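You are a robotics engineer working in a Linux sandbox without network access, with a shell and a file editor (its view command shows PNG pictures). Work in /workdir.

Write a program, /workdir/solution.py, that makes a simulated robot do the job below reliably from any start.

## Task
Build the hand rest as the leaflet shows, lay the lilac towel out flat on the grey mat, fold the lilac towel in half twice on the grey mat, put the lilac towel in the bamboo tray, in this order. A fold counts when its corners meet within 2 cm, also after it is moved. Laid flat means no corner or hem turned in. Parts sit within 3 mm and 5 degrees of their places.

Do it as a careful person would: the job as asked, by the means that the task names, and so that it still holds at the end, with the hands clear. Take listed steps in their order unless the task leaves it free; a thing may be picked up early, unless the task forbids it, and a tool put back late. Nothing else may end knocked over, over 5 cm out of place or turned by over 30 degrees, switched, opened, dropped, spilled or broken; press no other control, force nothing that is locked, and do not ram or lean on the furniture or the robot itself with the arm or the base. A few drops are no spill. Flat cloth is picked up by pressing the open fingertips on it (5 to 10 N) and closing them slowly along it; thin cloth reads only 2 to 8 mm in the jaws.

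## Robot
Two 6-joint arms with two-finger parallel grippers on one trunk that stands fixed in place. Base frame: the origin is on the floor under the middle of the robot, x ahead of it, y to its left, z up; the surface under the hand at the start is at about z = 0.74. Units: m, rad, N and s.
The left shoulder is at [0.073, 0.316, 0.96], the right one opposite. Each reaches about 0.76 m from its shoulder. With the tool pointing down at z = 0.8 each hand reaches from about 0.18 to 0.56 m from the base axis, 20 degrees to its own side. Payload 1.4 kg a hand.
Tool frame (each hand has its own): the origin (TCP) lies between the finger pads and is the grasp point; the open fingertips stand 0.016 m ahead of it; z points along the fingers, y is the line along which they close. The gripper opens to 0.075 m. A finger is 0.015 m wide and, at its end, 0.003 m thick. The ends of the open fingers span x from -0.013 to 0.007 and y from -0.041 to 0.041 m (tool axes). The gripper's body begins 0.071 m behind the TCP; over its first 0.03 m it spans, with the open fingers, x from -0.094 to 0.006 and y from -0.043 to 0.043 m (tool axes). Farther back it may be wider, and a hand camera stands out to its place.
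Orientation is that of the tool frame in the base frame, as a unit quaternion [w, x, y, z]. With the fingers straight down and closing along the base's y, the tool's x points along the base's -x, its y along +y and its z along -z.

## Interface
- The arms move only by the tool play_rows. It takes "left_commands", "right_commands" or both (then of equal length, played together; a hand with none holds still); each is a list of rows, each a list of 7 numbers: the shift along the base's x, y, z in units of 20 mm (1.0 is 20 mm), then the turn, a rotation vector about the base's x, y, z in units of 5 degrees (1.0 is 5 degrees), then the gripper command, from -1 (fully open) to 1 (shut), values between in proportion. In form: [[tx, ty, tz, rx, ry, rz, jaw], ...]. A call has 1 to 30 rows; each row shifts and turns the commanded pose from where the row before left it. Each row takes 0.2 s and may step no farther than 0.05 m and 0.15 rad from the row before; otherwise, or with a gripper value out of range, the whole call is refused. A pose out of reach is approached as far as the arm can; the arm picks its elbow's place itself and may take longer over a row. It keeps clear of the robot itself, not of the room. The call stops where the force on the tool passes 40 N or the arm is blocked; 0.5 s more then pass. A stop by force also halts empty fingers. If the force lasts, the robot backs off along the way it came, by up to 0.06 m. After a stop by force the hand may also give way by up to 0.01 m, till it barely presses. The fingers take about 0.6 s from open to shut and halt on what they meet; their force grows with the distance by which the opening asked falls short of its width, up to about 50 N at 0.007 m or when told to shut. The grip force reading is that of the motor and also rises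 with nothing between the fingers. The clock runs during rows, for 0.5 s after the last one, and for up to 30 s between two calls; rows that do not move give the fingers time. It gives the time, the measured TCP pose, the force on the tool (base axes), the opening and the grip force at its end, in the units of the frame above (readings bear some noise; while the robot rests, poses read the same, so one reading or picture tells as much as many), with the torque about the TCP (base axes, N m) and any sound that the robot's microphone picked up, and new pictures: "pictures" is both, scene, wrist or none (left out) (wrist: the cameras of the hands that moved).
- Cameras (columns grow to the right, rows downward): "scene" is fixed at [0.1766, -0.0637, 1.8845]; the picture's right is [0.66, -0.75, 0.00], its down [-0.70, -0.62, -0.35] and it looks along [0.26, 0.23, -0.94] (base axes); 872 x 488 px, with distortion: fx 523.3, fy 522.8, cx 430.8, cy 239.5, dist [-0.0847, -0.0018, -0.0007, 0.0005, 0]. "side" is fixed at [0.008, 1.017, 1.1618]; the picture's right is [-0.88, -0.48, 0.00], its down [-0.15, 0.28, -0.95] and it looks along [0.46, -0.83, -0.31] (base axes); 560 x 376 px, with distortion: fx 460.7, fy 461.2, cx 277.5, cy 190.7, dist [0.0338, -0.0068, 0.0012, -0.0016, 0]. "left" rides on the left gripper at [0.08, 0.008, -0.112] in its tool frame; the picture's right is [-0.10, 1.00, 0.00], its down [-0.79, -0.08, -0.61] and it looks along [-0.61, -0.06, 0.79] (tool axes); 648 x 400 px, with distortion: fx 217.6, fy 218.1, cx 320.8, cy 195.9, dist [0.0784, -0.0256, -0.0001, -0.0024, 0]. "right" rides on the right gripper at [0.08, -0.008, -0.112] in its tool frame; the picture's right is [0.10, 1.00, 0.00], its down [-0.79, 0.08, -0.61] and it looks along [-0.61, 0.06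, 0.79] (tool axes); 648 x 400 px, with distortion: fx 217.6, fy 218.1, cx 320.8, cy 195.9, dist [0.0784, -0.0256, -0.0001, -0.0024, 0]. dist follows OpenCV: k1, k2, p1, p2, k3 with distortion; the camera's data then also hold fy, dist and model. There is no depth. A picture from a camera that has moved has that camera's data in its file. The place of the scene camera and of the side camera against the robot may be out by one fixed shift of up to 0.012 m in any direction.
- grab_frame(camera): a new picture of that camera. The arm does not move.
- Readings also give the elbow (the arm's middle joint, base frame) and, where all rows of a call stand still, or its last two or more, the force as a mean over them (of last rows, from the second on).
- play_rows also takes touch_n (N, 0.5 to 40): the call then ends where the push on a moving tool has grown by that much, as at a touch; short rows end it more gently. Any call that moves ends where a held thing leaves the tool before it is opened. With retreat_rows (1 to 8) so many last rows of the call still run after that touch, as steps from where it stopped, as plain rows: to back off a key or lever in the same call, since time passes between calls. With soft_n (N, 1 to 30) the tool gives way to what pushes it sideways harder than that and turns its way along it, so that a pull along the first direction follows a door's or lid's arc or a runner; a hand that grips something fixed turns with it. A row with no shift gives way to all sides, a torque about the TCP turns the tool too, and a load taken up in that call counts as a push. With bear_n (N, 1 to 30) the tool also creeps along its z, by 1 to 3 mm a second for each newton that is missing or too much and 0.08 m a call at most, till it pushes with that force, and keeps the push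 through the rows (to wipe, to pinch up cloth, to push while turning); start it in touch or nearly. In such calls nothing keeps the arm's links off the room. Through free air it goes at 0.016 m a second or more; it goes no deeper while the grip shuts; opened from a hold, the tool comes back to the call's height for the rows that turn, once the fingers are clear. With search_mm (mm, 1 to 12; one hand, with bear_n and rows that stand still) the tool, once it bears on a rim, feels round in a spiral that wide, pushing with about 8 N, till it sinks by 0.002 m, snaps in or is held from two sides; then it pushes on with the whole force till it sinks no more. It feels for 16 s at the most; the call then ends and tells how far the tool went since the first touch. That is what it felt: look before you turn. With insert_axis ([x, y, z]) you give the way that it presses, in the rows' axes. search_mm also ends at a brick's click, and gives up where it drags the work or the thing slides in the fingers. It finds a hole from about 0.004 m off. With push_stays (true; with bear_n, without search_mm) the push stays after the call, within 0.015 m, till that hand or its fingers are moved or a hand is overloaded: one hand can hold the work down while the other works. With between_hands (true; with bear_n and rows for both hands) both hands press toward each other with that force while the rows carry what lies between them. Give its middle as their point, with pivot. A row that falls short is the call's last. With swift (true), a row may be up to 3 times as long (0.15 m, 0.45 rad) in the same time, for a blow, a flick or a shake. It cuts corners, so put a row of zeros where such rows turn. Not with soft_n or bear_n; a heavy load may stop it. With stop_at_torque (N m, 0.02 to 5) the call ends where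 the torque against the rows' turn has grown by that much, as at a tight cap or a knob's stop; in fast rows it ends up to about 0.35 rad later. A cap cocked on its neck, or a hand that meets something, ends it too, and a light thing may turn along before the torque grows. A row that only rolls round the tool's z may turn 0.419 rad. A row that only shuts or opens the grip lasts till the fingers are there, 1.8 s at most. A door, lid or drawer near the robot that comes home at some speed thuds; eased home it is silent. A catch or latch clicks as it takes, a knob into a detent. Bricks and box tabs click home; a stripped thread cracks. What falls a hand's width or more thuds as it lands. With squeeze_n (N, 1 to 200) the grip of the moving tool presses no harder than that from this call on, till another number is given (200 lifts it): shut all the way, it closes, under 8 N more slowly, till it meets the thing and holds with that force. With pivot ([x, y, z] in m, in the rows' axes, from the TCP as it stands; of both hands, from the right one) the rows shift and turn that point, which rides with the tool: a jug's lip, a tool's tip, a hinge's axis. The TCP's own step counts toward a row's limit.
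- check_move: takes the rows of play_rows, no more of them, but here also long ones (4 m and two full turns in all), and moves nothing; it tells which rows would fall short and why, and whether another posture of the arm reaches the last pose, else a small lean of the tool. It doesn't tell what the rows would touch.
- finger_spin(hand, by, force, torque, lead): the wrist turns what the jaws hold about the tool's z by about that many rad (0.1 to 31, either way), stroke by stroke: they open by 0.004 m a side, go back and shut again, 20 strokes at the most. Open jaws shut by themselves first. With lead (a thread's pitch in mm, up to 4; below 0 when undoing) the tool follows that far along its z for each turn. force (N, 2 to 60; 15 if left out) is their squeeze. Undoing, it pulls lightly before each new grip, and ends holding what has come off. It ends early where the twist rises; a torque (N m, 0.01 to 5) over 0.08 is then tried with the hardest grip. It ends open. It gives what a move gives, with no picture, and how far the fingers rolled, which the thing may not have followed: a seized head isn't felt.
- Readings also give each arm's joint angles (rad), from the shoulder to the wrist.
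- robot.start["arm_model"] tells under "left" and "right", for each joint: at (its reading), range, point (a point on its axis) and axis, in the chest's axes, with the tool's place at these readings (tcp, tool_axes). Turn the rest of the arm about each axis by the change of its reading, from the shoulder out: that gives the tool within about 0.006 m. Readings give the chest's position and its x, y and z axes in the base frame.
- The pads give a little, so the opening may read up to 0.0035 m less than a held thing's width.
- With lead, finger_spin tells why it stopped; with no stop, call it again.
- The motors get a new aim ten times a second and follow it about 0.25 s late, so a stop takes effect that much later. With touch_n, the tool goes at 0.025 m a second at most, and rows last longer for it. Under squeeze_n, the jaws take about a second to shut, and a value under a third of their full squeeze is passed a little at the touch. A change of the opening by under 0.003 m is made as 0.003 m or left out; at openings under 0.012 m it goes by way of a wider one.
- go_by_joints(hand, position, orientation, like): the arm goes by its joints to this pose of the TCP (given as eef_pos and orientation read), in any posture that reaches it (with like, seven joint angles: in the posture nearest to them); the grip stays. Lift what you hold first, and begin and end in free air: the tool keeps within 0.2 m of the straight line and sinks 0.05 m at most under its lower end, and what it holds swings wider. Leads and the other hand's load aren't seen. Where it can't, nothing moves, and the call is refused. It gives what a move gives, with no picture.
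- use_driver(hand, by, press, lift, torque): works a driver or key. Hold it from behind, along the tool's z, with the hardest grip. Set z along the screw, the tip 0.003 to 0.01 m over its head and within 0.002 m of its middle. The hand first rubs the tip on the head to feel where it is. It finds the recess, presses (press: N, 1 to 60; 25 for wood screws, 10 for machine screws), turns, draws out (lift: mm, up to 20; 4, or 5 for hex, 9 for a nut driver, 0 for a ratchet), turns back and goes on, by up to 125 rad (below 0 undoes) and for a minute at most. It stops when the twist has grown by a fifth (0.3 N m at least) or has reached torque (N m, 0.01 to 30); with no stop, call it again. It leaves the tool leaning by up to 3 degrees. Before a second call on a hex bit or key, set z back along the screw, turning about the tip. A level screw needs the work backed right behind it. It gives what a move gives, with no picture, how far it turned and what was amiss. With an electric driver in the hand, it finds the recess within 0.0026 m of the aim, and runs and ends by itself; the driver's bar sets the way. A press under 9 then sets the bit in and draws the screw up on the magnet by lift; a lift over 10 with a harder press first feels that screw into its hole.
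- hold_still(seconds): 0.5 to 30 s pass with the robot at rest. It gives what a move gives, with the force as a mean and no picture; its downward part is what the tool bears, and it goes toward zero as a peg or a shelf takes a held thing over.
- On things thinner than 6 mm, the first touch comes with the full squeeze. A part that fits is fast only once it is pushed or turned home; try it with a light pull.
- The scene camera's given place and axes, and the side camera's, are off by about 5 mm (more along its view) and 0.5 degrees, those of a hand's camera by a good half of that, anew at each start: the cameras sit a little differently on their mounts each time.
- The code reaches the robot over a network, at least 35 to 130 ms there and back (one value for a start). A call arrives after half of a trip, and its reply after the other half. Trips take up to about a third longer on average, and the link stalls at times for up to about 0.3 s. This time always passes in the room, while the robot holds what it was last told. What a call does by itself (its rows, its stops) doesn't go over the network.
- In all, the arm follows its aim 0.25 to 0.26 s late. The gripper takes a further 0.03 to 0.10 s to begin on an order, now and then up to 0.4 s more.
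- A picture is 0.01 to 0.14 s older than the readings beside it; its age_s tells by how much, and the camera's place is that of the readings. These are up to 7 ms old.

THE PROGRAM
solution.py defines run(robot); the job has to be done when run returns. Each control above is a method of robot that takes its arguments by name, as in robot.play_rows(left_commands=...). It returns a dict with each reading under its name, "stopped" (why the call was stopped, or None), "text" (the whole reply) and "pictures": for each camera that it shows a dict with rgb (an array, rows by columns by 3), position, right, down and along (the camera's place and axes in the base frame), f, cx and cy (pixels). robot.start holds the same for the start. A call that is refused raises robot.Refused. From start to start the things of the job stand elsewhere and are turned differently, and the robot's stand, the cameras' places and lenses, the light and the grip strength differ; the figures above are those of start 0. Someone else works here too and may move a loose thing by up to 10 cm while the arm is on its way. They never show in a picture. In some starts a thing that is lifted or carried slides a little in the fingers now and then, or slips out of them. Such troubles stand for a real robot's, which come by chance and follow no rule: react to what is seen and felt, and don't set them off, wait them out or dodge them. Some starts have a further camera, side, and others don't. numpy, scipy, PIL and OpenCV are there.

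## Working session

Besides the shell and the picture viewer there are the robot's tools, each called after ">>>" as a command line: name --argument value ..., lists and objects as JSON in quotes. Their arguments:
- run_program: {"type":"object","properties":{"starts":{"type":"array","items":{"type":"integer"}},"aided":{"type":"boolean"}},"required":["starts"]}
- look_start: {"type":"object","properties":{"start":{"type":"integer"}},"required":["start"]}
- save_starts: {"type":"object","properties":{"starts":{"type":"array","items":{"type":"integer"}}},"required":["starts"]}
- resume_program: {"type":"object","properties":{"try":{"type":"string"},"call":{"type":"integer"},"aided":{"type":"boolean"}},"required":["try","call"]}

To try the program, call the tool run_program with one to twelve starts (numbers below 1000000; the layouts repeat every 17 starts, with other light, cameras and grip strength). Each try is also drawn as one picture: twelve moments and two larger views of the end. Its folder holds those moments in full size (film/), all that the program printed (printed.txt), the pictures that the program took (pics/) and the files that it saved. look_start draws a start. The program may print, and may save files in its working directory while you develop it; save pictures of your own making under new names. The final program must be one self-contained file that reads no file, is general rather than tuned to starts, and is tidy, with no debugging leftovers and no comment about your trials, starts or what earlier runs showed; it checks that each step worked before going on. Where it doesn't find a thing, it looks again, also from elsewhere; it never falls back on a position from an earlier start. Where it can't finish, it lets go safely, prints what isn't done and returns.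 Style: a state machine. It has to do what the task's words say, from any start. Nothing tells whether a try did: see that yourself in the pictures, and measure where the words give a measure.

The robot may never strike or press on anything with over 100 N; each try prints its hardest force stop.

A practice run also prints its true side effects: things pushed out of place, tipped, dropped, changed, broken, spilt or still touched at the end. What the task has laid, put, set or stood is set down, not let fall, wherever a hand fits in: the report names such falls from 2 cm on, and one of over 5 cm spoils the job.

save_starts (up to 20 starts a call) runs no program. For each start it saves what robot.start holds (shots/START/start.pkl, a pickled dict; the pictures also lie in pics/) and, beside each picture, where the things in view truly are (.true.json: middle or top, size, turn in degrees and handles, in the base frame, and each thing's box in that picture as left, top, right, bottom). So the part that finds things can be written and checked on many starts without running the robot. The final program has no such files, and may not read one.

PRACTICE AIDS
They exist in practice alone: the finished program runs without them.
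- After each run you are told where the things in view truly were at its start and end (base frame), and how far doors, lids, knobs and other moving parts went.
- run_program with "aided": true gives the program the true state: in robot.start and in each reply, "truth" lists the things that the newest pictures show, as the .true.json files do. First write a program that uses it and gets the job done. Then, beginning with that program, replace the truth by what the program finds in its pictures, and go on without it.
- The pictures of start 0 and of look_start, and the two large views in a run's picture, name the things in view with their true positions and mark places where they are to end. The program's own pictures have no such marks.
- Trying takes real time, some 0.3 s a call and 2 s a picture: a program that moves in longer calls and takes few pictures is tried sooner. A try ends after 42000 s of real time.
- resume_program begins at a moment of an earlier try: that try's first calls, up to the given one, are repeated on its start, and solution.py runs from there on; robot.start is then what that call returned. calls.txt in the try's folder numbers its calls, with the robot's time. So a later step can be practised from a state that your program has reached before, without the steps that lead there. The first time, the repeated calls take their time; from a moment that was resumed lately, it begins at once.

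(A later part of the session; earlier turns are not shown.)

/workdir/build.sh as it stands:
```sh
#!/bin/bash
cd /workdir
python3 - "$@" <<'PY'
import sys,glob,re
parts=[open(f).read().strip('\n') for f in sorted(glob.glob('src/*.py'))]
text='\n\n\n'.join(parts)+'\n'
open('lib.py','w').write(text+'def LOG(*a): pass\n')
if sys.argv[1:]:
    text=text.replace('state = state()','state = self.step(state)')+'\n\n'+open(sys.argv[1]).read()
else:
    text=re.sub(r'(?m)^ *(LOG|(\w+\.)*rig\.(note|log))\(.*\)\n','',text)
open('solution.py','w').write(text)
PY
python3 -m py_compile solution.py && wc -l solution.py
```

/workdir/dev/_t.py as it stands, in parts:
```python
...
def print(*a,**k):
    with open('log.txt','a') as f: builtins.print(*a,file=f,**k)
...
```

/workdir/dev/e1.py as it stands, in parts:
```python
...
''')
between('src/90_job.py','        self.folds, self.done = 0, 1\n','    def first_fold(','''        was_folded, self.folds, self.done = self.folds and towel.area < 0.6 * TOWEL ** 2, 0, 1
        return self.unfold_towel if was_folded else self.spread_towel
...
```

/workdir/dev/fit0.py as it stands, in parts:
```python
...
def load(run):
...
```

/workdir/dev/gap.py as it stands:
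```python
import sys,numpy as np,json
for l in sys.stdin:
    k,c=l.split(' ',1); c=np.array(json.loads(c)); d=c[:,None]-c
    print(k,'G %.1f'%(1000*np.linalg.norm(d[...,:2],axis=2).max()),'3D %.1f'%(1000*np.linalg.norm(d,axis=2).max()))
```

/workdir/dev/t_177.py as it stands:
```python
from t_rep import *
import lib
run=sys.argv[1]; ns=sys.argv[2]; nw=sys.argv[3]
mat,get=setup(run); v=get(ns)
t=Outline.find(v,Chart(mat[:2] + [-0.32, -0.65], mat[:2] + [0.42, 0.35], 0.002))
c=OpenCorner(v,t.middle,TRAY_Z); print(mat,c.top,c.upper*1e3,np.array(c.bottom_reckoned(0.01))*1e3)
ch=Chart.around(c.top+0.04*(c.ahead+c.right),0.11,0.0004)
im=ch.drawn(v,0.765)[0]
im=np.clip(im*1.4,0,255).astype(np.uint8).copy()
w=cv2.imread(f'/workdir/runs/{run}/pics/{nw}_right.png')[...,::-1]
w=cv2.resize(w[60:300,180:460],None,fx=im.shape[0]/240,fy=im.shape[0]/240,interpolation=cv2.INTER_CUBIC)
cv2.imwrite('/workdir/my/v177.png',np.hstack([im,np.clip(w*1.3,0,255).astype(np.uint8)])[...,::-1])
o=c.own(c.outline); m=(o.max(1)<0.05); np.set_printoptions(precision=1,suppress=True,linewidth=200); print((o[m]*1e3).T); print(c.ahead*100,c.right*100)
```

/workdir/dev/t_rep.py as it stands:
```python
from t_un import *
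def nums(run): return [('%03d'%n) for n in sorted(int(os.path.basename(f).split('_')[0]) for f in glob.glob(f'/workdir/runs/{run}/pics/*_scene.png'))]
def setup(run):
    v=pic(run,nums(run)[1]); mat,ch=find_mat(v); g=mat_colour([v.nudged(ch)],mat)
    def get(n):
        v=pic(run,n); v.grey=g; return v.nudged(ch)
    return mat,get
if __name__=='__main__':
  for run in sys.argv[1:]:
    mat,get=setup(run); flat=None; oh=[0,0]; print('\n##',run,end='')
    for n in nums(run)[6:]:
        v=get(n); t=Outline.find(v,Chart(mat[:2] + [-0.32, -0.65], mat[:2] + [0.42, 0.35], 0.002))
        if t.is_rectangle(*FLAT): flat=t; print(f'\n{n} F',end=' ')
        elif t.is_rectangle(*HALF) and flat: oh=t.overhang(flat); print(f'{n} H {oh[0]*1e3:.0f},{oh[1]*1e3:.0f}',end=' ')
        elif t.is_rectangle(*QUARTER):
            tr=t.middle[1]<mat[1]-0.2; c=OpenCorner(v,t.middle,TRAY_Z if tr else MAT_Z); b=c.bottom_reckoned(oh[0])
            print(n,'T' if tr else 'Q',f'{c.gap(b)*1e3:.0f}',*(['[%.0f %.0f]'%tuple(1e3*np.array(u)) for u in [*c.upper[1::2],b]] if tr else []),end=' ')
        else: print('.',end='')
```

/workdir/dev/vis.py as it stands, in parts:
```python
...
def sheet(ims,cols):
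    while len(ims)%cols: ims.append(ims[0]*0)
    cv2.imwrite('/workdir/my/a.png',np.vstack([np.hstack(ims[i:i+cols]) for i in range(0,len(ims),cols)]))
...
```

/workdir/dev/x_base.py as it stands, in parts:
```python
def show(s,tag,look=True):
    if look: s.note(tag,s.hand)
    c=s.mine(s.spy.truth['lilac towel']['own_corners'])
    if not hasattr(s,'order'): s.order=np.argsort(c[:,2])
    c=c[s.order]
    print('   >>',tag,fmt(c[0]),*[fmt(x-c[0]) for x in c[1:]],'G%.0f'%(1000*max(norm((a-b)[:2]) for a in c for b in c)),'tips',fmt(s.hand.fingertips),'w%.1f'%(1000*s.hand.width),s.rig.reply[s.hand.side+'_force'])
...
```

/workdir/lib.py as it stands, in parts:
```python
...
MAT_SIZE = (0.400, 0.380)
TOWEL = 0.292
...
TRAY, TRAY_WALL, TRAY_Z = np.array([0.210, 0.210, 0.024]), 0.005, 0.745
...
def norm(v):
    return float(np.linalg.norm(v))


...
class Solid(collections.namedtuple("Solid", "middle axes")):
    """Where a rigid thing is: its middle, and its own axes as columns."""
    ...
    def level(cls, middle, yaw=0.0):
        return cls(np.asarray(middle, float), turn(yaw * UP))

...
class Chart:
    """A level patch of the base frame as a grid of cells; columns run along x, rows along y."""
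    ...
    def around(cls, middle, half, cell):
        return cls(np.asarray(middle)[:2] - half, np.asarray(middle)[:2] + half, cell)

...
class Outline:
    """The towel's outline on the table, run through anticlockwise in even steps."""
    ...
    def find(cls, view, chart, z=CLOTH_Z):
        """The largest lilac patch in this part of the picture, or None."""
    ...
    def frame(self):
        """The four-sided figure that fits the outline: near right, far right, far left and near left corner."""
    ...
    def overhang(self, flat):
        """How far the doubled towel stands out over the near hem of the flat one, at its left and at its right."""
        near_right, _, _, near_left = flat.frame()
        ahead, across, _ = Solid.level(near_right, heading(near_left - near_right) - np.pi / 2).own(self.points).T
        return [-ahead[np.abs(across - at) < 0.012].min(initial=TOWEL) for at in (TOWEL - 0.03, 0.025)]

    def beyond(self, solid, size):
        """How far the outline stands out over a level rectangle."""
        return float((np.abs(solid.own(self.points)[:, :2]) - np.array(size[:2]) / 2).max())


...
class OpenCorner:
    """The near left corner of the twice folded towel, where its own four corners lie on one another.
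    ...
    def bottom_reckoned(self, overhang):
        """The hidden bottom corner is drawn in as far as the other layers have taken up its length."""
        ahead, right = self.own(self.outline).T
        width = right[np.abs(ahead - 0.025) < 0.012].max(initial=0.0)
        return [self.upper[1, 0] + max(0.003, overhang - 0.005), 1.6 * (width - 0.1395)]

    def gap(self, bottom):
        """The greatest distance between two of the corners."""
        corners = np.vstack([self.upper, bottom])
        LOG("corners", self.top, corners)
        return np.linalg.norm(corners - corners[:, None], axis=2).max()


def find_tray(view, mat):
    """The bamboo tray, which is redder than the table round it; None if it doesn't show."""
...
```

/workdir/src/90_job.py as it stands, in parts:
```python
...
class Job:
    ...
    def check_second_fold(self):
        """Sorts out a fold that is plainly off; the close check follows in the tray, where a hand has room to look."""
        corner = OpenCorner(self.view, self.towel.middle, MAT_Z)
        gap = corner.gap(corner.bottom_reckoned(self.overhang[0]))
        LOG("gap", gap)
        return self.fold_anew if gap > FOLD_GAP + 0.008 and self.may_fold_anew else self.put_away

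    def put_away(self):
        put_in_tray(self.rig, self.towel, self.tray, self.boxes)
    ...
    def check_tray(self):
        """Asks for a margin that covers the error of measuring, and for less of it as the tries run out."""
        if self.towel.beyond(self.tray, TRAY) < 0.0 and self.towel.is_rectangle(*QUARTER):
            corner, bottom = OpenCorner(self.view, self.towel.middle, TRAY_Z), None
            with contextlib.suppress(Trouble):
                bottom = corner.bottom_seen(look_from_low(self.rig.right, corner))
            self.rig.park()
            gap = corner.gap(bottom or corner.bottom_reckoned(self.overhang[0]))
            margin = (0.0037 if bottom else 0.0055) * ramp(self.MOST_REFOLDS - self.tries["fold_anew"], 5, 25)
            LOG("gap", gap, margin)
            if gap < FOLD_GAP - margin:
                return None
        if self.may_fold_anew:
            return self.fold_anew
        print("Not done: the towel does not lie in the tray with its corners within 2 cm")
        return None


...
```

```bash
cd /workdir && cmp solution.py my/clean_108.py && cmp solution.py runs/108_start184/solution.py; cat > my/ends_108.txt <<'E'
184 [[0.55, -0.322, 0.757], [0.549, -0.328, 0.767], [0.551, -0.34, 0.748], [0.551, -0.326, 0.751]]
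185 [[0.605, -0.127, 0.764], [0.603, -0.111, 0.757], [0.6, -0.126, 0.751], [0.604, -0.136, 0.748]]
186 [[0.555, -0.141, 0.748], [0.549, -0.136, 0.764], [0.55, -0.127, 0.755], [0.56, -0.125, 0.75]]
187 [[0.504, -0.168, 0.748], [0.502, -0.158, 0.753], [0.506, -0.161, 0.76], [0.506, -0.172, 0.765]]
188 [[0.635, -0.199, 0.752], [0.625, -0.211, 0.749], [0.621, -0.212, 0.765], [0.627, -0.198, 0.757]]
189 [[0.624, -0.303, 0.755], [0.618, -0.303, 0.763], [0.614, -0.315, 0.765], [0.617, -0.307, 0.754]]
190 [[0.615, -0.176, 0.769], [0.617, -0.174, 0.749], [0.615, -0.166, 0.756], [0.623, -0.16, 0.758]]
191 [[0.503, -0.265, 0.761], [0.502, -0.256, 0.758], [0.501, -0.271, 0.748], [0.503, -0.269, 0.767]]
192 [[0.558, -0.271, 0.748], [0.558, -0.276, 0.766], [0.563, -0.262, 0.761], [0.563, -0.263, 0.756]]
193 [[0.545, -0.233, 0.759], [0.55, -0.227, 0.754], [0.549, -0.241, 0.748], [0.544, -0.236, 0.766]]
194 [[0.548, -0.27, 0.767], [0.552, -0.258, 0.76], [0.553, -0.256, 0.754], [0.55, -0.269, 0.748]]
195 [[0.557, -0.331, 0.759], [0.557, -0.325, 0.753], [0.556, -0.335, 0.748], [0.554, -0.336, 0.77]]
E
python3 dev/gap.py < my/ends_108.txt; ls runs | tail -14 | tr '\n' ' '; ls runs/108_start185/pics | sort -n | tail -6
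```

```text
184 G 18.0 3D 22.6
185 G 25.0 3D 26.6
186 G 16.8 3D 20.9
187 G 14.6 3D 18.9
188 G 19.1 3D 23.1
189 G 15.6 3D 18.5
190 G 17.9 3D 21.0
191 G 15.0 3D 19.2
192 G 14.9 3D 18.7
193 G 14.0 3D 19.3
194 G 14.9 3D 19.7
195 G 11.4 3D 22.1
107_start182 107_start183 108_start184 108_start185 108_start186 108_start187 108_start188 108_start189 108_start190 108_start191 108_start192 108_start193 108_start194 108_start195 1325_right.json
1325_right.png
1339_scene.json
1339_scene.png
1341_right.json
1341_right.png
```

View /workdir/runs/108_start194/film.png

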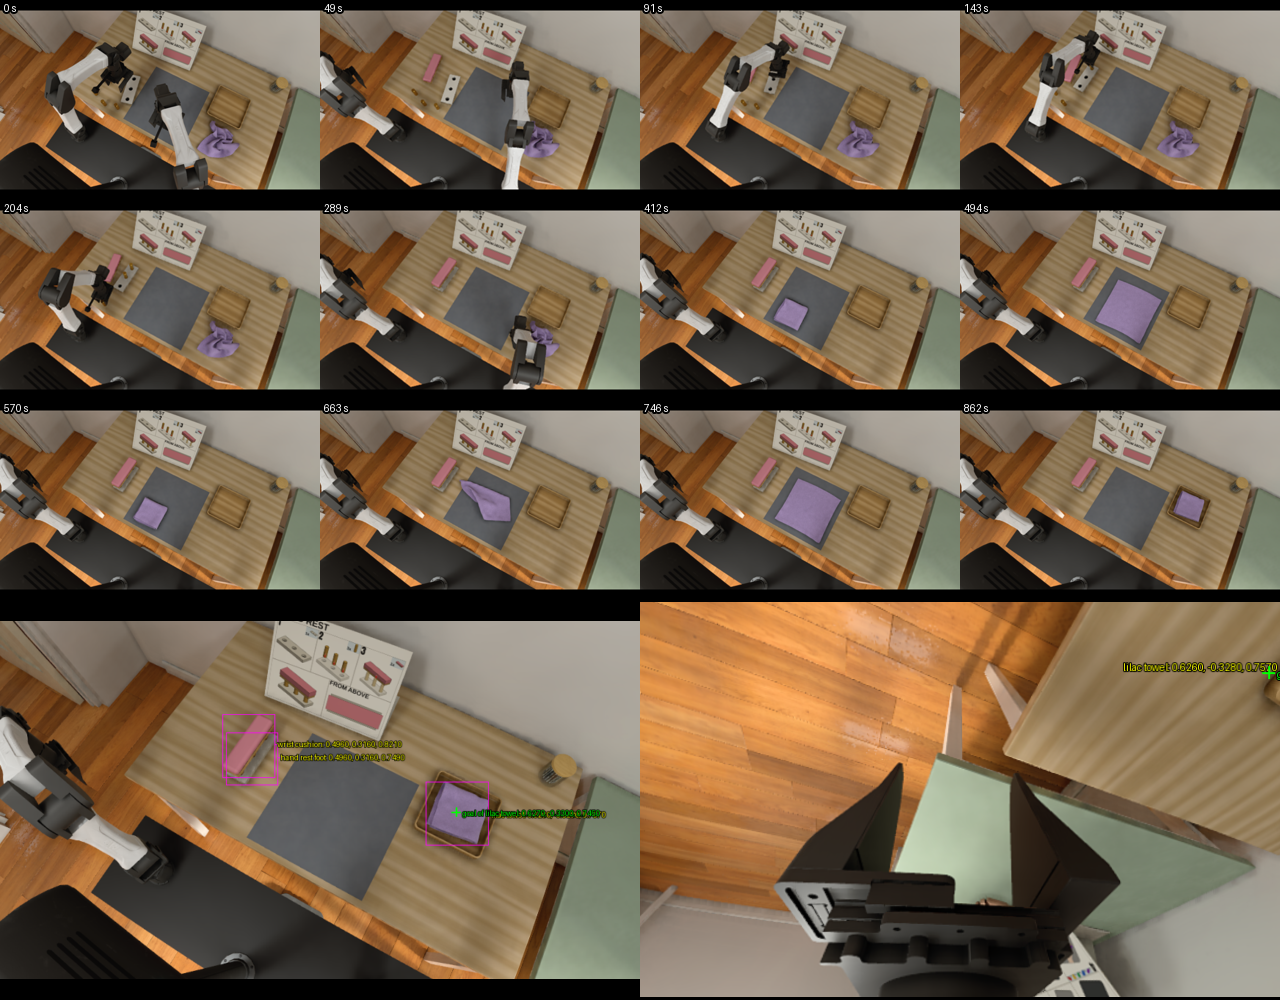

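```bash
cd /workdir/dev && cat > t_last.py <<'E'
from t_rep import *
ims=[]
for k in range(184,196):
    run=f'108_start{k}'; mat,get=setup(run); ns=nums(run)[-4:]; V=[get(n) for n in ns]
    O=[Outline.find(v,Chart(mat[:2] + [-0.32, -0.65], mat[:2] + [0.42, 0.35], 0.002)) for v in V]
    oh=O[1].overhang(O[0]); c=OpenCorner(V[3],O[3].middle,TRAY_Z); b=c.bottom_reckoned(oh[0]); tray=find_tray(V[3],mat)
    print(k,ns,'beyond mat',[round(1e3*o.beyond(Solid.level(mat[:3],mat[3]),MAT_SIZE)) for o in O[:3]],'overhang',np.round(1e3*np.array(oh)),'gap %.0f'%(1e3*c.gap(b)),np.round(1e3*c.upper[-1]),np.round(1e3*np.array(b)))
    for j,v in enumerate(V): ims.append(show(v,Chart.around(mat[:3],0.22,0.002) if j<3 else Chart.around(O[3].middle,0.13,0.001),None,190,0.75,tag=str(k) if j==0 else ''))
sheet(ims,8)
E
python3 t_last.py; python3 t_177.py 108_start185 1339 1341 | head -4
```

```text
184 ['690', '709', '725', '741'] beyond mat [-24, -22, -14] overhang [12.  9.] gap 23 [ 1. -4.] [ 8. 18.]
185 ['1287', '1307', '1323', '1339'] beyond mat [-18, -18, -18] overhang [16. 16.] gap 29 [  4. -14.] [12. 13.]
186 ['366', '387', '403', '420'] beyond mat [-14, -20, -32] overhang [13.  5.] gap 19 [ 3. -8.] [11. 10.]
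187 ['499', '519', '535', '551'] beyond mat [-11, -14, -51] overhang [16.  4.] gap 16 [ -3. -15.] [ 9. -5.]
188 ['834', '854', '870', '886'] beyond mat [-14, -20, -34] overhang [5. 7.] gap 16 [  5. -15.] [ 8. -6.]
189 ['1213', '1233', '1249', '1265'] beyond mat [-8, -14, -6] overhang [5. 3.] gap 14 [  6. -13.] [ 2. -7.]
190 ['502', '522', '538', '566'] beyond mat [-19, -15, -17] overhang [9. 4.] gap 16 [  4. -16.] [ 4. -5.]
191 ['442', '461', '477', '493'] beyond mat [-12, -18, -41] overhang [10.  8.] gap 15 [  5. -14.] [6. 0.]
192 ['473', '492', '508', '524'] beyond mat [-22, -18, -18] overhang [14.  3.] gap 20 [  5. -11.] [10.  7.]
193 ['821', '840', '856', '872'] beyond mat [-21, -19, -17] overhang [7. 7.] gap 19 [  7. -12.] [2. 7.]
194 ['422', '441', '457', '473'] beyond mat [-25, -25, -33] overhang [3. 6.] gap 19 [  5. -13.] [3. 6.]
195 ['675', '695', '711', '727'] beyond mat [-29, -28, -21] overhang [8. 2.] gap 14 [  4. -14.] [  6. -10.]
[0.513 0.15  0.741 0.   ] [ 0.602 -0.126  0.768] [[  0.      0.   ]
 [  0.899  -4.279]
 [  3.724 -14.089]
 [  4.037 -14.342]] [ 5.899 13.459]
```

View /workdir/my/a.png

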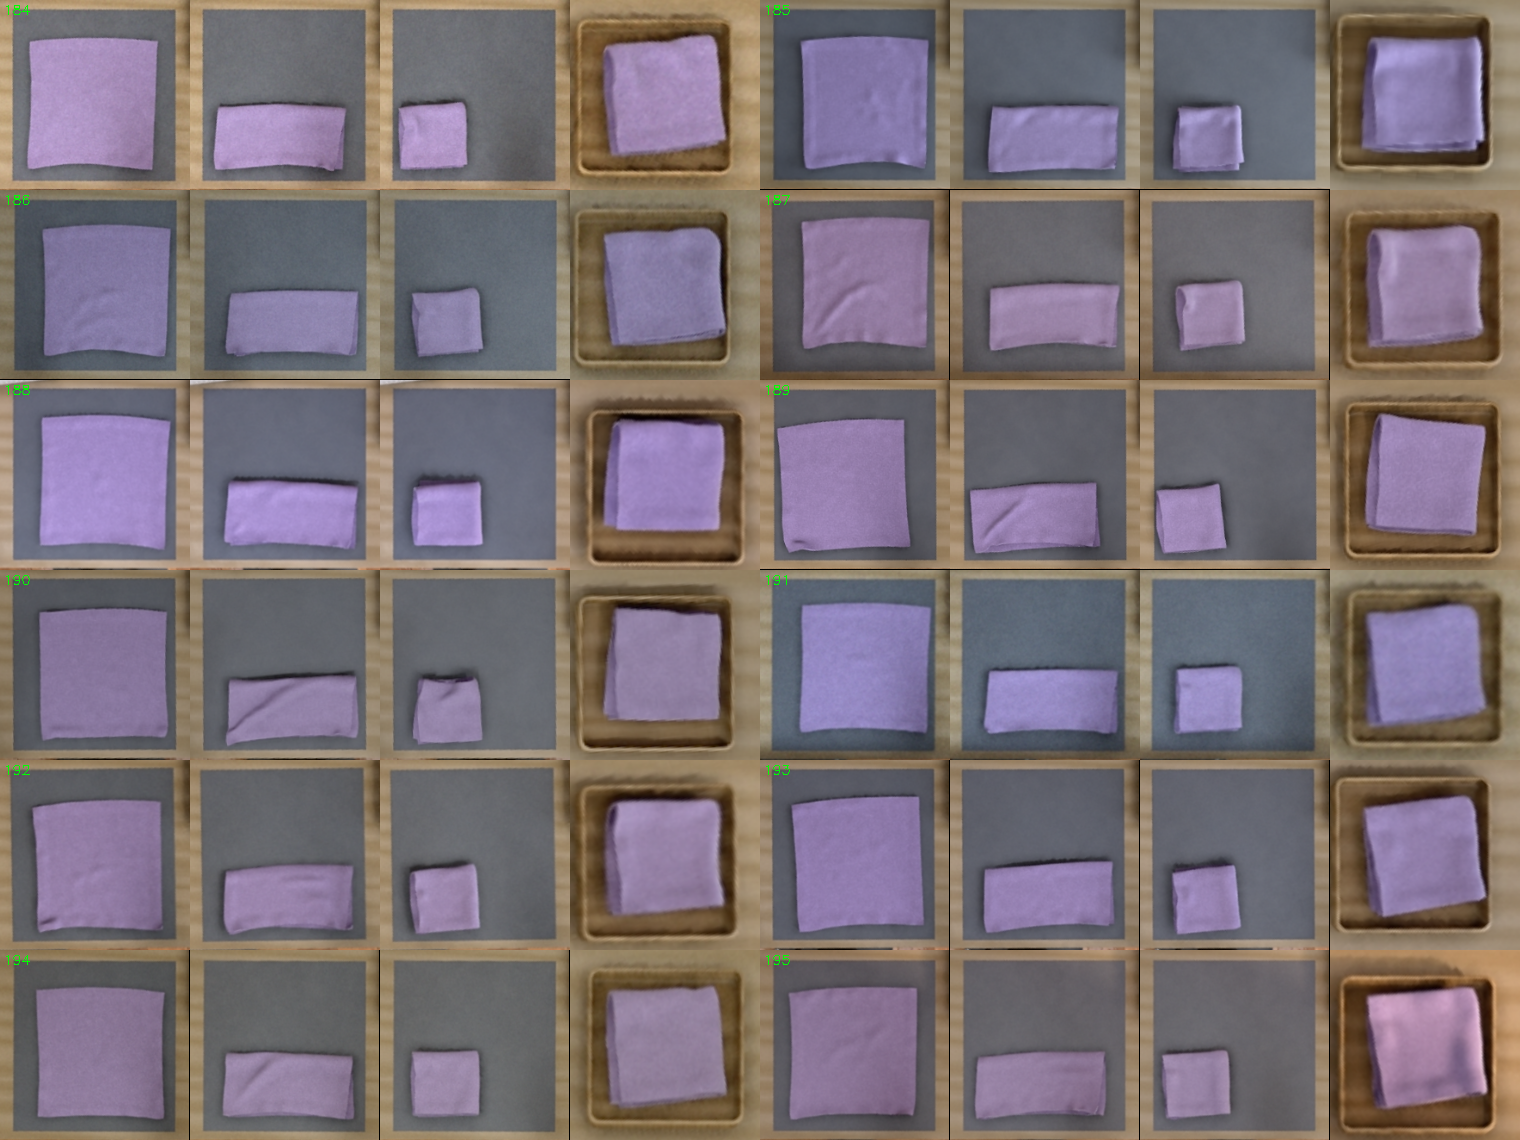

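View /workdir/my/v177.png

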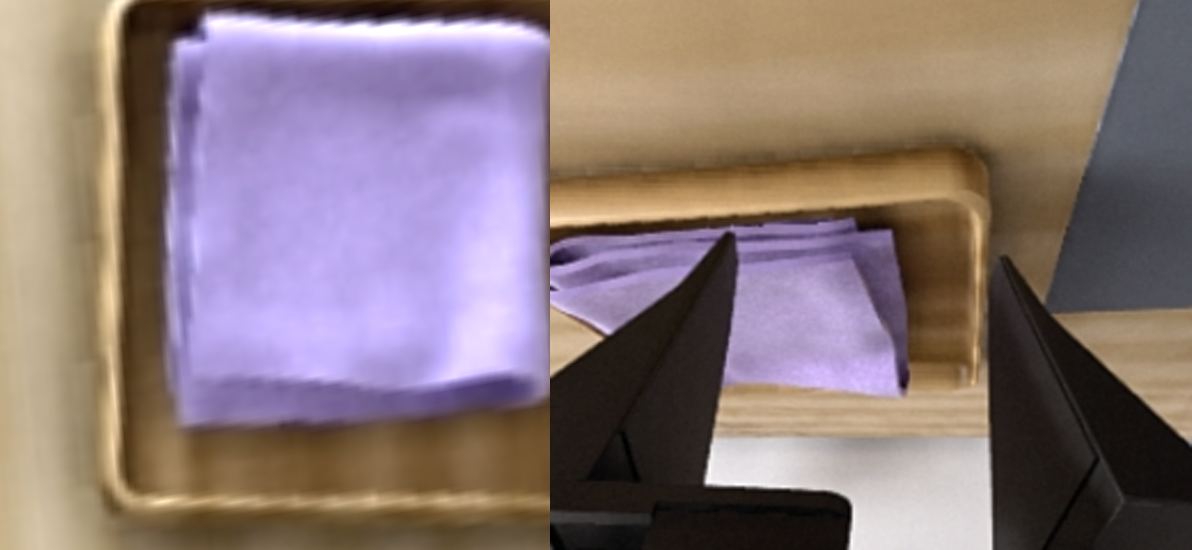

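```bash
cd /workdir && grep -nE "LOG|\.note\(|open\(|pickle|truth|import os|import json|TODO|debug|start [0-9]|trial|earlier run" solution.py; echo ---; grep -n "print(" solution.py; python3 -m py_compile solution.py && echo compiles; awk 'length>120' solution.py | wc -l; cat runs/108_start*/printed.txt | sed 's/^[^:]*: //' | sort | uniq -c
```

```text
2091:def pull_open(rig, pinch, start, goal):
2420:        pull_open(self.rig, take_corners(self.rig, {hand: corner}, self.boxes)[hand], start, goal)
2426:        pull_open(self.rig, pinch, *runway(pinch.hand, self.mat, self.boxes))
---
2270:                print("%s: %s" % (name.replace("_", " "), trouble))
2275:            print("Not done: " + ", ".join(self.GOALS[self.done:]))
2477:        print("Not done: the towel does not lie in the tray with its corners within 2 cm")
compiles
0
      1 a hand did not get down to the towel
      1 a hand did not get over the towel
      1 a hand with the towel was stopped on its way
      3 the foot is not in the hand
      1 the foot is not where it was
      3 the post is not in the hand
      4 the towel could not be pinched
      6 the towel slipped out of the fingers
```

```bash
cd /workdir/dev && cat > t_fl.py <<'E'
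from t_rep import *
ims=[]
for k in range(184,196):
    run=f'108_start{k}'; mat,get=setup(run); v=get(nums(run)[-4]); o=Outline.find(v,Chart(mat[:2] + [-0.32, -0.65], mat[:2] + [0.42, 0.35], 0.002)); f=o.frame()
    print(k,'area %.3f'%(o.area/TOWEL**2),'corner shortfall mm',[round(1e3*np.linalg.norm(o.points-p,axis=1).min()) for p in f])
    if k in(185,187,189,192):
        n=int(nums(run)[-4])
        for side in('left','right'):
            p=[q for j in range(n,n+5) for q in glob.glob(f'/workdir/runs/{run}/pics/{j:03d}_{side}.png')][0]
            im=cv2.imread(p)[40:300,130:520].copy(); cv2.putText(im,f'{k} {side}',(3,14),0,0.5,(0,255,0),1); ims.append(im)
sheet(ims,4)
E
python3 t_fl.py; python3 - <<'E'
import pickle,numpy as np
A=pickle.load(open('/workdir/my/tr4.pkl','rb')); gap=lambda c:np.linalg.norm(c-c[:,None],axis=2).max()
print('seen/reckoned/true:','; '.join('%.0f/%.0f/%.0f'%(a['E'],gap(np.vstack([a['up'],a['br']])),a['G']) for a in sorted(A,key=lambda a:a['E']) if a['b'] is not None and a['E']<21))
E
```

```text
184 area 1.009 corner shortfall mm [1, 7, 6, 4]
185 area 1.005 corner shortfall mm [1, 8, 9, 2]
186 area 0.999 corner shortfall mm [2, 9, 9, 2]
187 area 1.005 corner shortfall mm [0, 8, 9, 2]
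188 area 1.015 corner shortfall mm [2, 8, 8, 1]
189 area 1.012 corner shortfall mm [1, 8, 8, 9]
190 area 1.017 corner shortfall mm [4, 7, 8, 5]
191 area 1.005 corner shortfall mm [0, 9, 6, 2]
192 area 1.008 corner shortfall mm [2, 8, 8, 1]
193 area 1.030 corner shortfall mm [1, 8, 8, 2]
194 area 1.023 corner shortfall mm [1, 8, 7, 1]
195 area 1.019 corner shortfall mm [4, 8, 8, 3]
seen/reckoned/true: 12/24/15; 12/19/15; 13/13/17; 13/15/12; 13/17/13; 13/12/14; 13/16/13; 14/13/14; 14/17/11; 15/21/15; 15/23/16; 16/16/20; 16/14/17; 16/16/18; 16/16/17; 16/16/16; 17/17/16; 17/22/16; 17/17/16; 17/17/22; 19/19/18; 20/20/20; 20/20/15; 20/20/21; 20/20/20; 21/21/19; 21/21/19; 21/19/22
```

View /workdir/my/a.png

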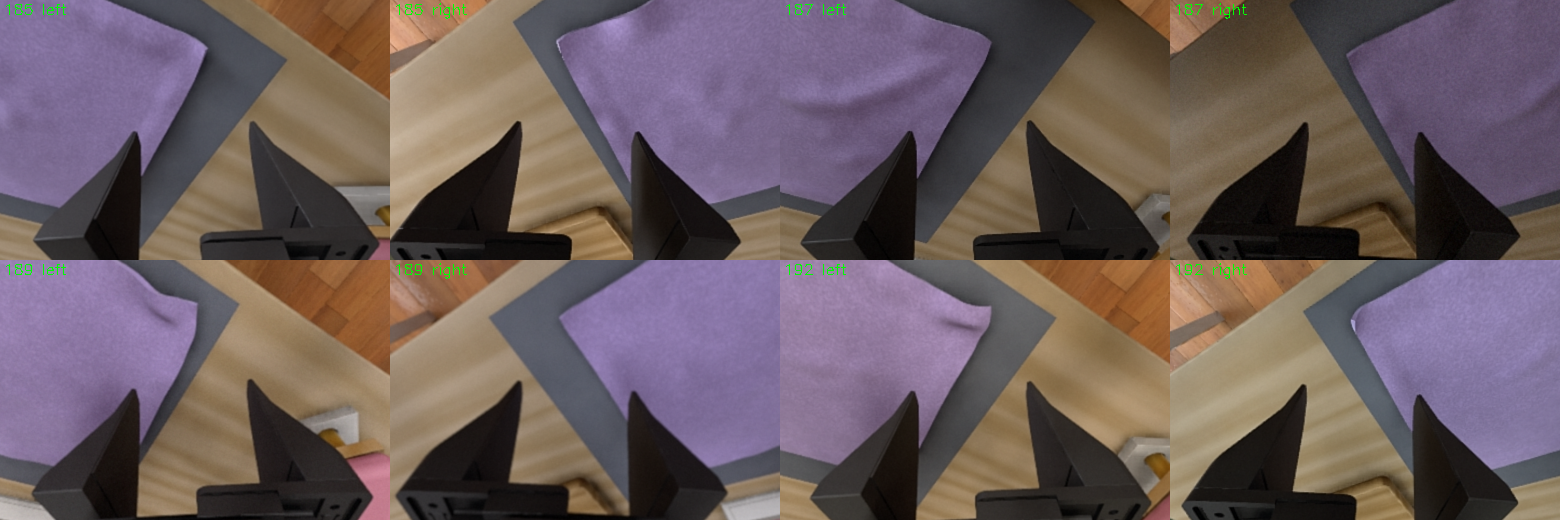

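```bash
cd /workdir && python3 - <<'E'
p='src/90_job.py'; s=open(p).read()
s=s.replace('''            gap = corner.gap(bottom or corner.bottom_reckoned(self.overhang[0]))
''','''            gap = corner.gap(corner.bottom_reckoned(self.overhang[0]))
            if bottom:
                # The lowest corner in sight may hide the bottom one, so the coarse reckoning stays a lower bound.
                gap = max(corner.gap(bottom), gap - 0.009)
''')
open(p,'w').write(s)
E
./build.sh && python3 dev/lint.py && python3 -m py_compile solution.py && diff my/clean_108.py solution.py; cp solution.py my/clean_109.py
```

```text
2485 solution.py
undefined set()
2471c2471,2474
<             gap = corner.gap(bottom or corner.bottom_reckoned(self.overhang[0]))
---
>             gap = corner.gap(corner.bottom_reckoned(self.overhang[0]))
>             if bottom:
>                 # The lowest corner in sight may hide the bottom one, so the coarse reckoning stays a lower bound.
>                 gap = max(corner.gap(bottom), gap - 0.009)
```

>>> run_program --starts '[196,197,198,199,200,201,202,203,204,205]'

```text
start 196: the program ran to its end; ended at 699 s after 379 calls; force stops 0; side effects: none; picture: runs/109_start196/film.png
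truly, at the start (base frame, m): hand rest foot middle [0.358, 0.209, 0.75], turned -142.0 degrees; wrist cushion middle [0.518, 0.466, 0.76], turned -54.0 degrees; gold post middle [0.486, 0.254, 0.772], turned 67.0 degrees; gold post middle [0.331, 0.426, 0.772], turned -113.0 degrees; gold post middle [0.549, 0.217, 0.772], turned 18.0 degrees; lilac towel middle [0.331, -0.374, 0.76], its own corners [[0.396, -0.282, 0.743], [0.375, -0.415, 0.742], [0.401, -0.467, 0.744], [0.184, -0.339, 0.748]], 37% lying open; grey mat top [0.412, 0.0, 0.741], turned -90.0 degrees; tray top [0.577, -0.33, 0.745], turned -90.0 degrees; bamboo tray middle [0.577, -0.33, 0.752], turned -90.0 degrees
truly, at the end (base frame, m): hand rest foot middle [0.361, 0.338, 0.749], turned 172.0 degrees; wrist cushion middle [0.361, 0.337, 0.821], turned -7.0 degrees; gold post middle [0.291, 0.347, 0.779], turned 85.0 degrees; gold post middle [0.429, 0.328, 0.779], turned -133.0 degrees; gold post middle [0.36, 0.338, 0.779], turned -73.0 degrees; lilac towel middle [0.579, -0.333, 0.758], its own corners [[0.503, -0.277, 0.748], [0.512, -0.262, 0.757], [0.502, -0.264, 0.762], [0.504, -0.272, 0.766]], 26% lying open; grey mat top [0.412, 0.0, 0.741], turned -90.0 degrees; tray top [0.577, -0.33, 0.745], turned -90.0 degrees

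start 197: the program ran to its end; ended at 478 s after 276 calls; force stops 0; side effects: none; picture: runs/109_start197/film.png
truly, at the start (base frame, m): hand rest foot middle [0.406, 0.179, 0.75], turned -71.0 degrees; wrist cushion middle [0.452, 0.402, 0.76], turned 105.0 degrees; gold post middle [0.28, 0.196, 0.772], turned -83.0 degrees; gold post middle [0.315, 0.314, 0.772], turned 177.0 degrees; gold post middle [0.269, 0.285, 0.772], turned -50.0 degrees; lilac towel middle [0.335, -0.423, 0.76], its own corners [[0.387, -0.315, 0.743], [0.398, -0.442, 0.743], [0.424, -0.491, 0.746], [0.201, -0.398, 0.749]], 32% lying open; grey mat top [0.412, -0.05, 0.741], turned -90.0 degrees; tray top [0.577, -0.38, 0.745], turned -90.0 degrees; bamboo tray middle [0.577, -0.38, 0.752], turned -90.0 degrees
truly, at the end (base frame, m): hand rest foot middle [0.461, 0.302, 0.749], turned 3.0 degrees; wrist cushion middle [0.46, 0.301, 0.821], turned -177.0 degrees; gold post middle [0.391, 0.297, 0.779], turned -58.0 degrees; gold post middle [0.531, 0.305, 0.779], turned -168.0 degrees; gold post middle [0.461, 0.301, 0.779], turned -46.0 degrees; lilac towel middle [0.581, -0.39, 0.757], its own corners [[0.506, -0.318, 0.758], [0.509, -0.32, 0.753], [0.508, -0.327, 0.748], [0.506, -0.327, 0.765]], 26% lying open; grey mat top [0.412, -0.05, 0.741], turned -90.0 degrees; tray top [0.577, -0.38, 0.745], turned -90.0 degrees

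start 198: the program ran to its end; ended at 1285 s after 671 calls; force stops 0; side effects: none; picture: runs/109_start198/film.png
truly, at the start (base frame, m): hand rest foot middle [0.565, 0.281, 0.749], turned -134.0 degrees; wrist cushion middle [0.539, 0.493, 0.76], turned -172.0 degrees; gold post middle [0.302, 0.44, 0.772], turned 109.0 degrees; gold post middle [0.278, 0.315, 0.772], turned -21.0 degrees; gold post middle [0.349, 0.235, 0.772], turned 127.0 degrees; lilac towel middle [0.4, -0.357, 0.761], its own corners [[0.476, -0.276, 0.743], [0.438, -0.402, 0.743], [0.459, -0.46, 0.752], [0.271, -0.292, 0.747]], 33% lying open; grey mat top [0.462, 0.0, 0.741], turned -90.0 degrees; tray top [0.627, -0.33, 0.745], turned -90.0 degrees; bamboo tray middle [0.627, -0.33, 0.752], turned -90.0 degrees
truly, at the end (base frame, m): hand rest foot middle [0.478, 0.362, 0.749], turned -164.0 degrees; wrist cushion middle [0.479, 0.362, 0.821], turned -164.0 degrees; gold post middle [0.478, 0.362, 0.779], turned 88.0 degrees; gold post middle [0.411, 0.342, 0.779], turned -19.0 degrees; gold post middle [0.545, 0.382, 0.779], turned 59.0 degrees; lilac towel middle [0.616, -0.325, 0.757], its own corners [[0.55, -0.249, 0.754], [0.549, -0.248, 0.759], [0.548, -0.259, 0.767], [0.545, -0.257, 0.748]], 26% lying open; grey mat top [0.462, 0.0, 0.741], turned -90.0 degrees; tray top [0.627, -0.33, 0.745], turned -90.0 degrees
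spread towel: a hand did not get over the towel
spread towel: the towel slipped out of the fingers
spread towel: a hand did not get down to the towel
first fold: a hand with the towel was stopped on its way

start 199: the program ran to its end; ended at 510 s after 278 calls; force stops 0; side effects: none; picture: runs/109_start199/film.png
truly, at the start (base frame, m): hand rest foot middle [0.419, 0.344, 0.749], turned 5.0 degrees; wrist cushion middle [0.409, 0.523, 0.76], turned 23.0 degrees; gold post middle [0.406, 0.256, 0.772], turned -168.0 degrees; gold post middle [0.286, 0.349, 0.772], turned -92.0 degrees; gold post middle [0.505, 0.264, 0.772], turned 27.0 degrees; lilac towel middle [0.383, -0.278, 0.759], its own corners [[0.479, -0.212, 0.745], [0.421, -0.321, 0.743], [0.403, -0.403, 0.743], [0.287, -0.179, 0.75]], 36% lying open; grey mat top [0.462, 0.05, 0.741], turned -90.0 degrees; tray top [0.627, -0.28, 0.745], turned -90.0 degrees
truly, at the end (base frame, m): hand rest foot middle [0.437, 0.401, 0.749], turned 5.0 degrees; wrist cushion middle [0.437, 0.401, 0.821], turned 5.0 degrees; gold post middle [0.507, 0.407, 0.779], turned -140.0 degrees; gold post middle [0.437, 0.401, 0.779], turned -89.0 degrees; gold post middle [0.367, 0.395, 0.779], turned 7.0 degrees; lilac towel middle [0.617, -0.281, 0.758], its own corners [[0.544, -0.215, 0.761], [0.551, -0.215, 0.776], [0.541, -0.22, 0.748], [0.544, -0.211, 0.756]], 26% lying open; grey mat top [0.462, 0.05, 0.741], turned -90.0 degrees; tray top [0.627, -0.28, 0.745], turned -90.0 degrees
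fit post: the post is not in the hand

start 200: the program ran to its end; ended at 451 s after 256 calls; force stops 0; side effects: none; picture: runs/109_start200/film.png
truly, at the start (base frame, m): hand rest foot middle [0.543, 0.184, 0.75], turned 22.0 degrees; wrist cushion middle [0.484, 0.371, 0.76], turned 153.0 degrees; gold post middle [0.354, 0.191, 0.772], turned 122.0 degrees; gold post middle [0.307, 0.284, 0.772], turned 37.0 degrees; gold post middle [0.328, 0.425, 0.772], turned 48.0 degrees; lilac towel middle [0.406, -0.406, 0.76], its own corners [[0.474, -0.311, 0.743], [0.444, -0.439, 0.743], [0.47, -0.498, 0.749], [0.274, -0.355, 0.75]], 33% lying open; grey mat top [0.462, -0.05, 0.741], turned -90.0 degrees; tray top [0.627, -0.38, 0.745], turned -90.0 degrees; bamboo tray middle [0.627, -0.38, 0.752], turned -90.0 degrees
truly, at the end (base frame, m): hand rest foot middle [0.448, 0.263, 0.749], turned -8.0 degrees; wrist cushion middle [0.447, 0.263, 0.821], turned 172.0 degrees; gold post middle [0.517, 0.254, 0.779], turned 137.0 degrees; gold post middle [0.448, 0.263, 0.779], turned 35.0 degrees; gold post middle [0.378, 0.274, 0.779], turned 18.0 degrees; lilac towel middle [0.632, -0.387, 0.757], its own corners [[0.559, -0.32, 0.76], [0.559, -0.321, 0.769], [0.553, -0.33, 0.748], [0.553, -0.319, 0.754]], 26% lying open; grey mat top [0.462, -0.05, 0.741], turned -90.0 degrees; tray top [0.627, -0.38, 0.745], turned -90.0 degrees

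start 201: the program ran to its end; ended at 443 s after 259 calls; force stops 0; side effects: none; picture: runs/109_start201/film.png
truly, at the start (base frame, m): hand rest foot middle [0.499, 0.163, 0.75], turned 104.0 degrees; wrist cushion middle [0.564, 0.401, 0.76], turned -101.0 degrees; gold post middle [0.398, 0.257, 0.772], turned -81.0 degrees; gold post middle [0.321, 0.201, 0.772], turned -136.0 degrees; gold post middle [0.359, 0.355, 0.772], turned 1.0 degrees; lilac towel middle [0.418, -0.344, 0.759], its own corners [[0.498, -0.263, 0.744], [0.453, -0.372, 0.742], [0.452, -0.464, 0.743], [0.313, -0.255, 0.749]], 35% lying open; grey mat top [0.462, -0.05, 0.741], turned -90.0 degrees; tray top [0.627, -0.38, 0.745], turned -90.0 degrees
truly, at the end (base frame, m): hand rest foot middle [0.45, 0.429, 0.749], turned 89.0 degrees; wrist cushion middle [0.449, 0.429, 0.821], turned -91.0 degrees; gold post middle [0.45, 0.429, 0.779], turned -57.0 degrees; gold post middle [0.449, 0.359, 0.779], turned -109.0 degrees; gold post middle [0.451, 0.499, 0.779], turned 17.0 degrees; lilac towel middle [0.626, -0.38, 0.757], its own corners [[0.552, -0.309, 0.759], [0.552, -0.321, 0.773], [0.549, -0.321, 0.748], [0.552, -0.31, 0.753]], 26% lying open; grey mat top [0.462, -0.05, 0.741], turned -90.0 degrees; tray top [0.627, -0.38, 0.745], turned -90.0 degrees

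start 202: the program ran to its end; ended at 2182 s after 1081 calls; force stops 0; side effects: none; picture: runs/109_start202/film.png
truly, at the start (base frame, m): hand rest foot middle [0.577, 0.367, 0.75], turned 45.0 degrees; wrist cushion middle [0.411, 0.507, 0.76], turned 1.0 degrees; gold post middle [0.421, 0.426, 0.772], turned -106.0 degrees; gold post middle [0.339, 0.568, 0.772], turned 125.0 degrees; gold post middle [0.347, 0.389, 0.772], turned -55.0 degrees; lilac towel middle [0.451, -0.23, 0.761], its own corners [[0.549, -0.17, 0.743], [0.489, -0.274, 0.743], [0.484, -0.34, 0.75], [0.357, -0.132, 0.75]], 30% lying open; grey mat top [0.512, 0.15, 0.741], turned -90.0 degrees; tray top [0.677, -0.18, 0.745], turned -90.0 degrees
truly, at the end (base frame, m): hand rest foot middle [0.42, 0.525, 0.749], turned 30.0 degrees; wrist cushion middle [0.42, 0.525, 0.821], turned 30.0 degrees; gold post middle [0.42, 0.525, 0.779], turned -93.0 degrees; gold post middle [0.481, 0.56, 0.779], turned 114.0 degrees; gold post middle [0.359, 0.49, 0.779], turned -41.0 degrees; lilac towel middle [0.679, -0.189, 0.757], its own corners [[0.614, -0.11, 0.76], [0.609, -0.126, 0.771], [0.611, -0.122, 0.748], [0.608, -0.113, 0.752]], 26% lying open; grey mat top [0.512, 0.15, 0.741], turned -90.0 degrees; tray top [0.679, -0.183, 0.745], turned -89.0 degrees
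spread towel: a corner of the towel is not where it was
spread towel: the towel slipped out of the fingers

start 203: the program ran to its end; ended at 1095 s after 566 calls; force stops 0; side effects: none; picture: runs/109_start203/film.png
truly, at the start (base frame, m): hand rest foot middle [0.55, 0.405, 0.749], turned -6.0 degrees; wrist cushion middle [0.522, 0.624, 0.76], turned -84.0 degrees; gold post middle [0.317, 0.486, 0.772], turned 125.0 degrees; gold post middle [0.415, 0.543, 0.772], turned -125.0 degrees; gold post middle [0.361, 0.43, 0.772], turned -21.0 degrees; lilac towel middle [0.385, -0.184, 0.76], its own corners [[0.463, -0.1, 0.743], [0.417, -0.221, 0.742], [0.448, -0.274, 0.746], [0.255, -0.127, 0.749]], 34% lying open; grey mat top [0.462, 0.15, 0.741], turned -90.0 degrees; tray top [0.627, -0.18, 0.745], turned -90.0 degrees; bamboo tray middle [0.627, -0.18, 0.752], turned -90.0 degrees
truly, at the end (base frame, m): hand rest foot middle [0.353, 0.629, 0.749], turned 54.0 degrees; wrist cushion middle [0.354, 0.629, 0.821], turned -126.0 degrees; gold post middle [0.353, 0.629, 0.779], turned 137.0 degrees; gold post middle [0.394, 0.686, 0.779], turned 159.0 degrees; gold post middle [0.312, 0.573, 0.779], turned 3.0 degrees; lilac towel middle [0.632, -0.181, 0.757], its own corners [[0.555, -0.113, 0.759], [0.561, -0.123, 0.771], [0.553, -0.124, 0.748], [0.556, -0.108, 0.752]], 27% lying open; grey mat top [0.462, 0.15, 0.741], turned -90.0 degrees; tray top [0.627, -0.18, 0.745], turned -90.0 degrees
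place foot: the foot is not where it was
spread towel: a hand did not get over the towel

start 204: the program ran to its end; ended at 258 s after 175 calls; force stops 0; side effects: none; picture: runs/109_start204/film.png
truly, at the start (base frame, m): hand rest foot middle [0.501, 0.342, 0.75], turned -159.0 degrees; wrist cushion middle [0.499, 0.481, 0.76], turned -3.0 degrees; gold post middle [0.276, 0.423, 0.772], turned 84.0 degrees; gold post middle [0.305, 0.332, 0.772], turned -16.0 degrees; gold post middle [0.288, 0.472, 0.772], turned -135.0 degrees; lilac towel middle [0.339, -0.218, 0.76], its own corners [[0.403, -0.126, 0.743], [0.368, -0.259, 0.743], [0.385, -0.331, 0.743], [0.221, -0.157, 0.749]], 36% lying open; grey mat top [0.412, 0.1, 0.741], turned -90.0 degrees; tray top [0.577, -0.23, 0.745], turned -90.0 degrees; bamboo tray middle [0.577, -0.23, 0.752], turned -90.0 degrees
truly, at the end (base frame, m): hand rest foot middle [0.374, 0.594, 0.749], turned -144.0 degrees; wrist cushion middle [0.499, 0.481, 0.76], turned -3.0 degrees; gold post middle [0.374, 0.593, 0.78], turned 98.0 degrees; gold post middle [0.357, 0.523, 0.751], turned -57.0 degrees; gold post middle [0.431, 0.634, 0.78], turned -41.0 degrees; lilac towel middle [0.339, -0.218, 0.76], its own corners [[0.403, -0.126, 0.743], [0.368, -0.259, 0.743], [0.385, -0.331, 0.743], [0.221, -0.157, 0.749]], 36% lying open; grey mat top [0.412, 0.1, 0.741], turned -90.0 degrees; tray top [0.577, -0.23, 0.745], turned -90.0 degrees
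fit post: the post is not in the hand
fit post: the post is not in the hand
fit post: the post is not in the hand
stand post: there is no way to pick a fallen post up
stand post: there is no way to pick a fallen post up
stand post: there is no way to pick a fallen post up
stand post: there is no way to pick a fallen post up
stand post: there is no way to pick a fallen post up
stand post: there is no way to pick a fallen post up
stand post: there is no way to pick a fallen post up
stand post: there is no way to pick a fallen post up
stand post: there is no way to pick a fallen post up
stand post: there is no way to pick a fallen post up
stand post: there is no way to pick a fallen post up
stand post: there is no way to pick a fallen post up
stand post: there is no way to pick a fallen post up
stand post: there is no way to pick a fallen post up
stand post: there is no way to pick a fallen post up
stand post: there is no way to pick a fallen post up
stand post: there is no way to pick a fallen post up
stand post: there is no way to pick a fallen post up
stand post: there is no way to pick a fallen post up
stand post: there is no way to pick a fallen post up
stand post: there is no way to pick a fallen post up
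stand post: there is no way to pick a fallen post up
stand post: there is no way to pick a fallen post up
stand post: there is no way to pick a fallen post up
stand post: there is no way to pick a fallen post up
stand post: there is no way to pick a fallen post up
Not done: build the hand rest, lay the towel out flat, fold the towel once, fold the towel again, put the towel in the tray

start 205: the program ran to its end; ended at 4833 s after 2368 calls; force stops 0; side effects: none; picture: runs/109_start205/film.png
truly, at the start (base frame, m): hand rest foot middle [0.505, 0.261, 0.75], turned -171.0 degrees; wrist cushion middle [0.525, 0.435, 0.76], turned 7.0 degrees; gold post middle [0.376, 0.37, 0.772], turned -170.0 degrees; gold post middle [0.597, 0.348, 0.772], turned 2.0 degrees; gold post middle [0.32, 0.334, 0.772], turned 140.0 degrees; lilac towel middle [0.421, -0.288, 0.761], its own corners [[0.495, -0.207, 0.743], [0.45, -0.32, 0.742], [0.476, -0.394, 0.754], [0.302, -0.215, 0.749]], 32% lying open; grey mat top [0.512, 0.05, 0.741], turned -90.0 degrees; tray top [0.677, -0.28, 0.745], turned -90.0 degrees
truly, at the end (base frame, m): hand rest foot middle [0.45, 0.545, 0.749], turned -156.0 degrees; wrist cushion middle [0.449, 0.545, 0.821], turned 24.0 degrees; gold post middle [0.514, 0.574, 0.779], turned -150.0 degrees; gold post middle [0.386, 0.517, 0.779], turned 30.0 degrees; gold post middle [0.45, 0.545, 0.779], turned 112.0 degrees; lilac towel middle [0.689, -0.286, 0.757], its own corners [[0.614, -0.226, 0.749], [0.622, -0.219, 0.775], [0.618, -0.216, 0.762], [0.616, -0.209, 0.754]], 26% lying open; grey mat top [0.512, 0.05, 0.741], turned -90.0 degrees; tray top [0.677, -0.28, 0.745], turned -90.0 degrees
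unfold towel: the towel could not be pinched
spread towel: the towel slipped out of the fingers
spread towel: a corner of the towel is not where it was
```

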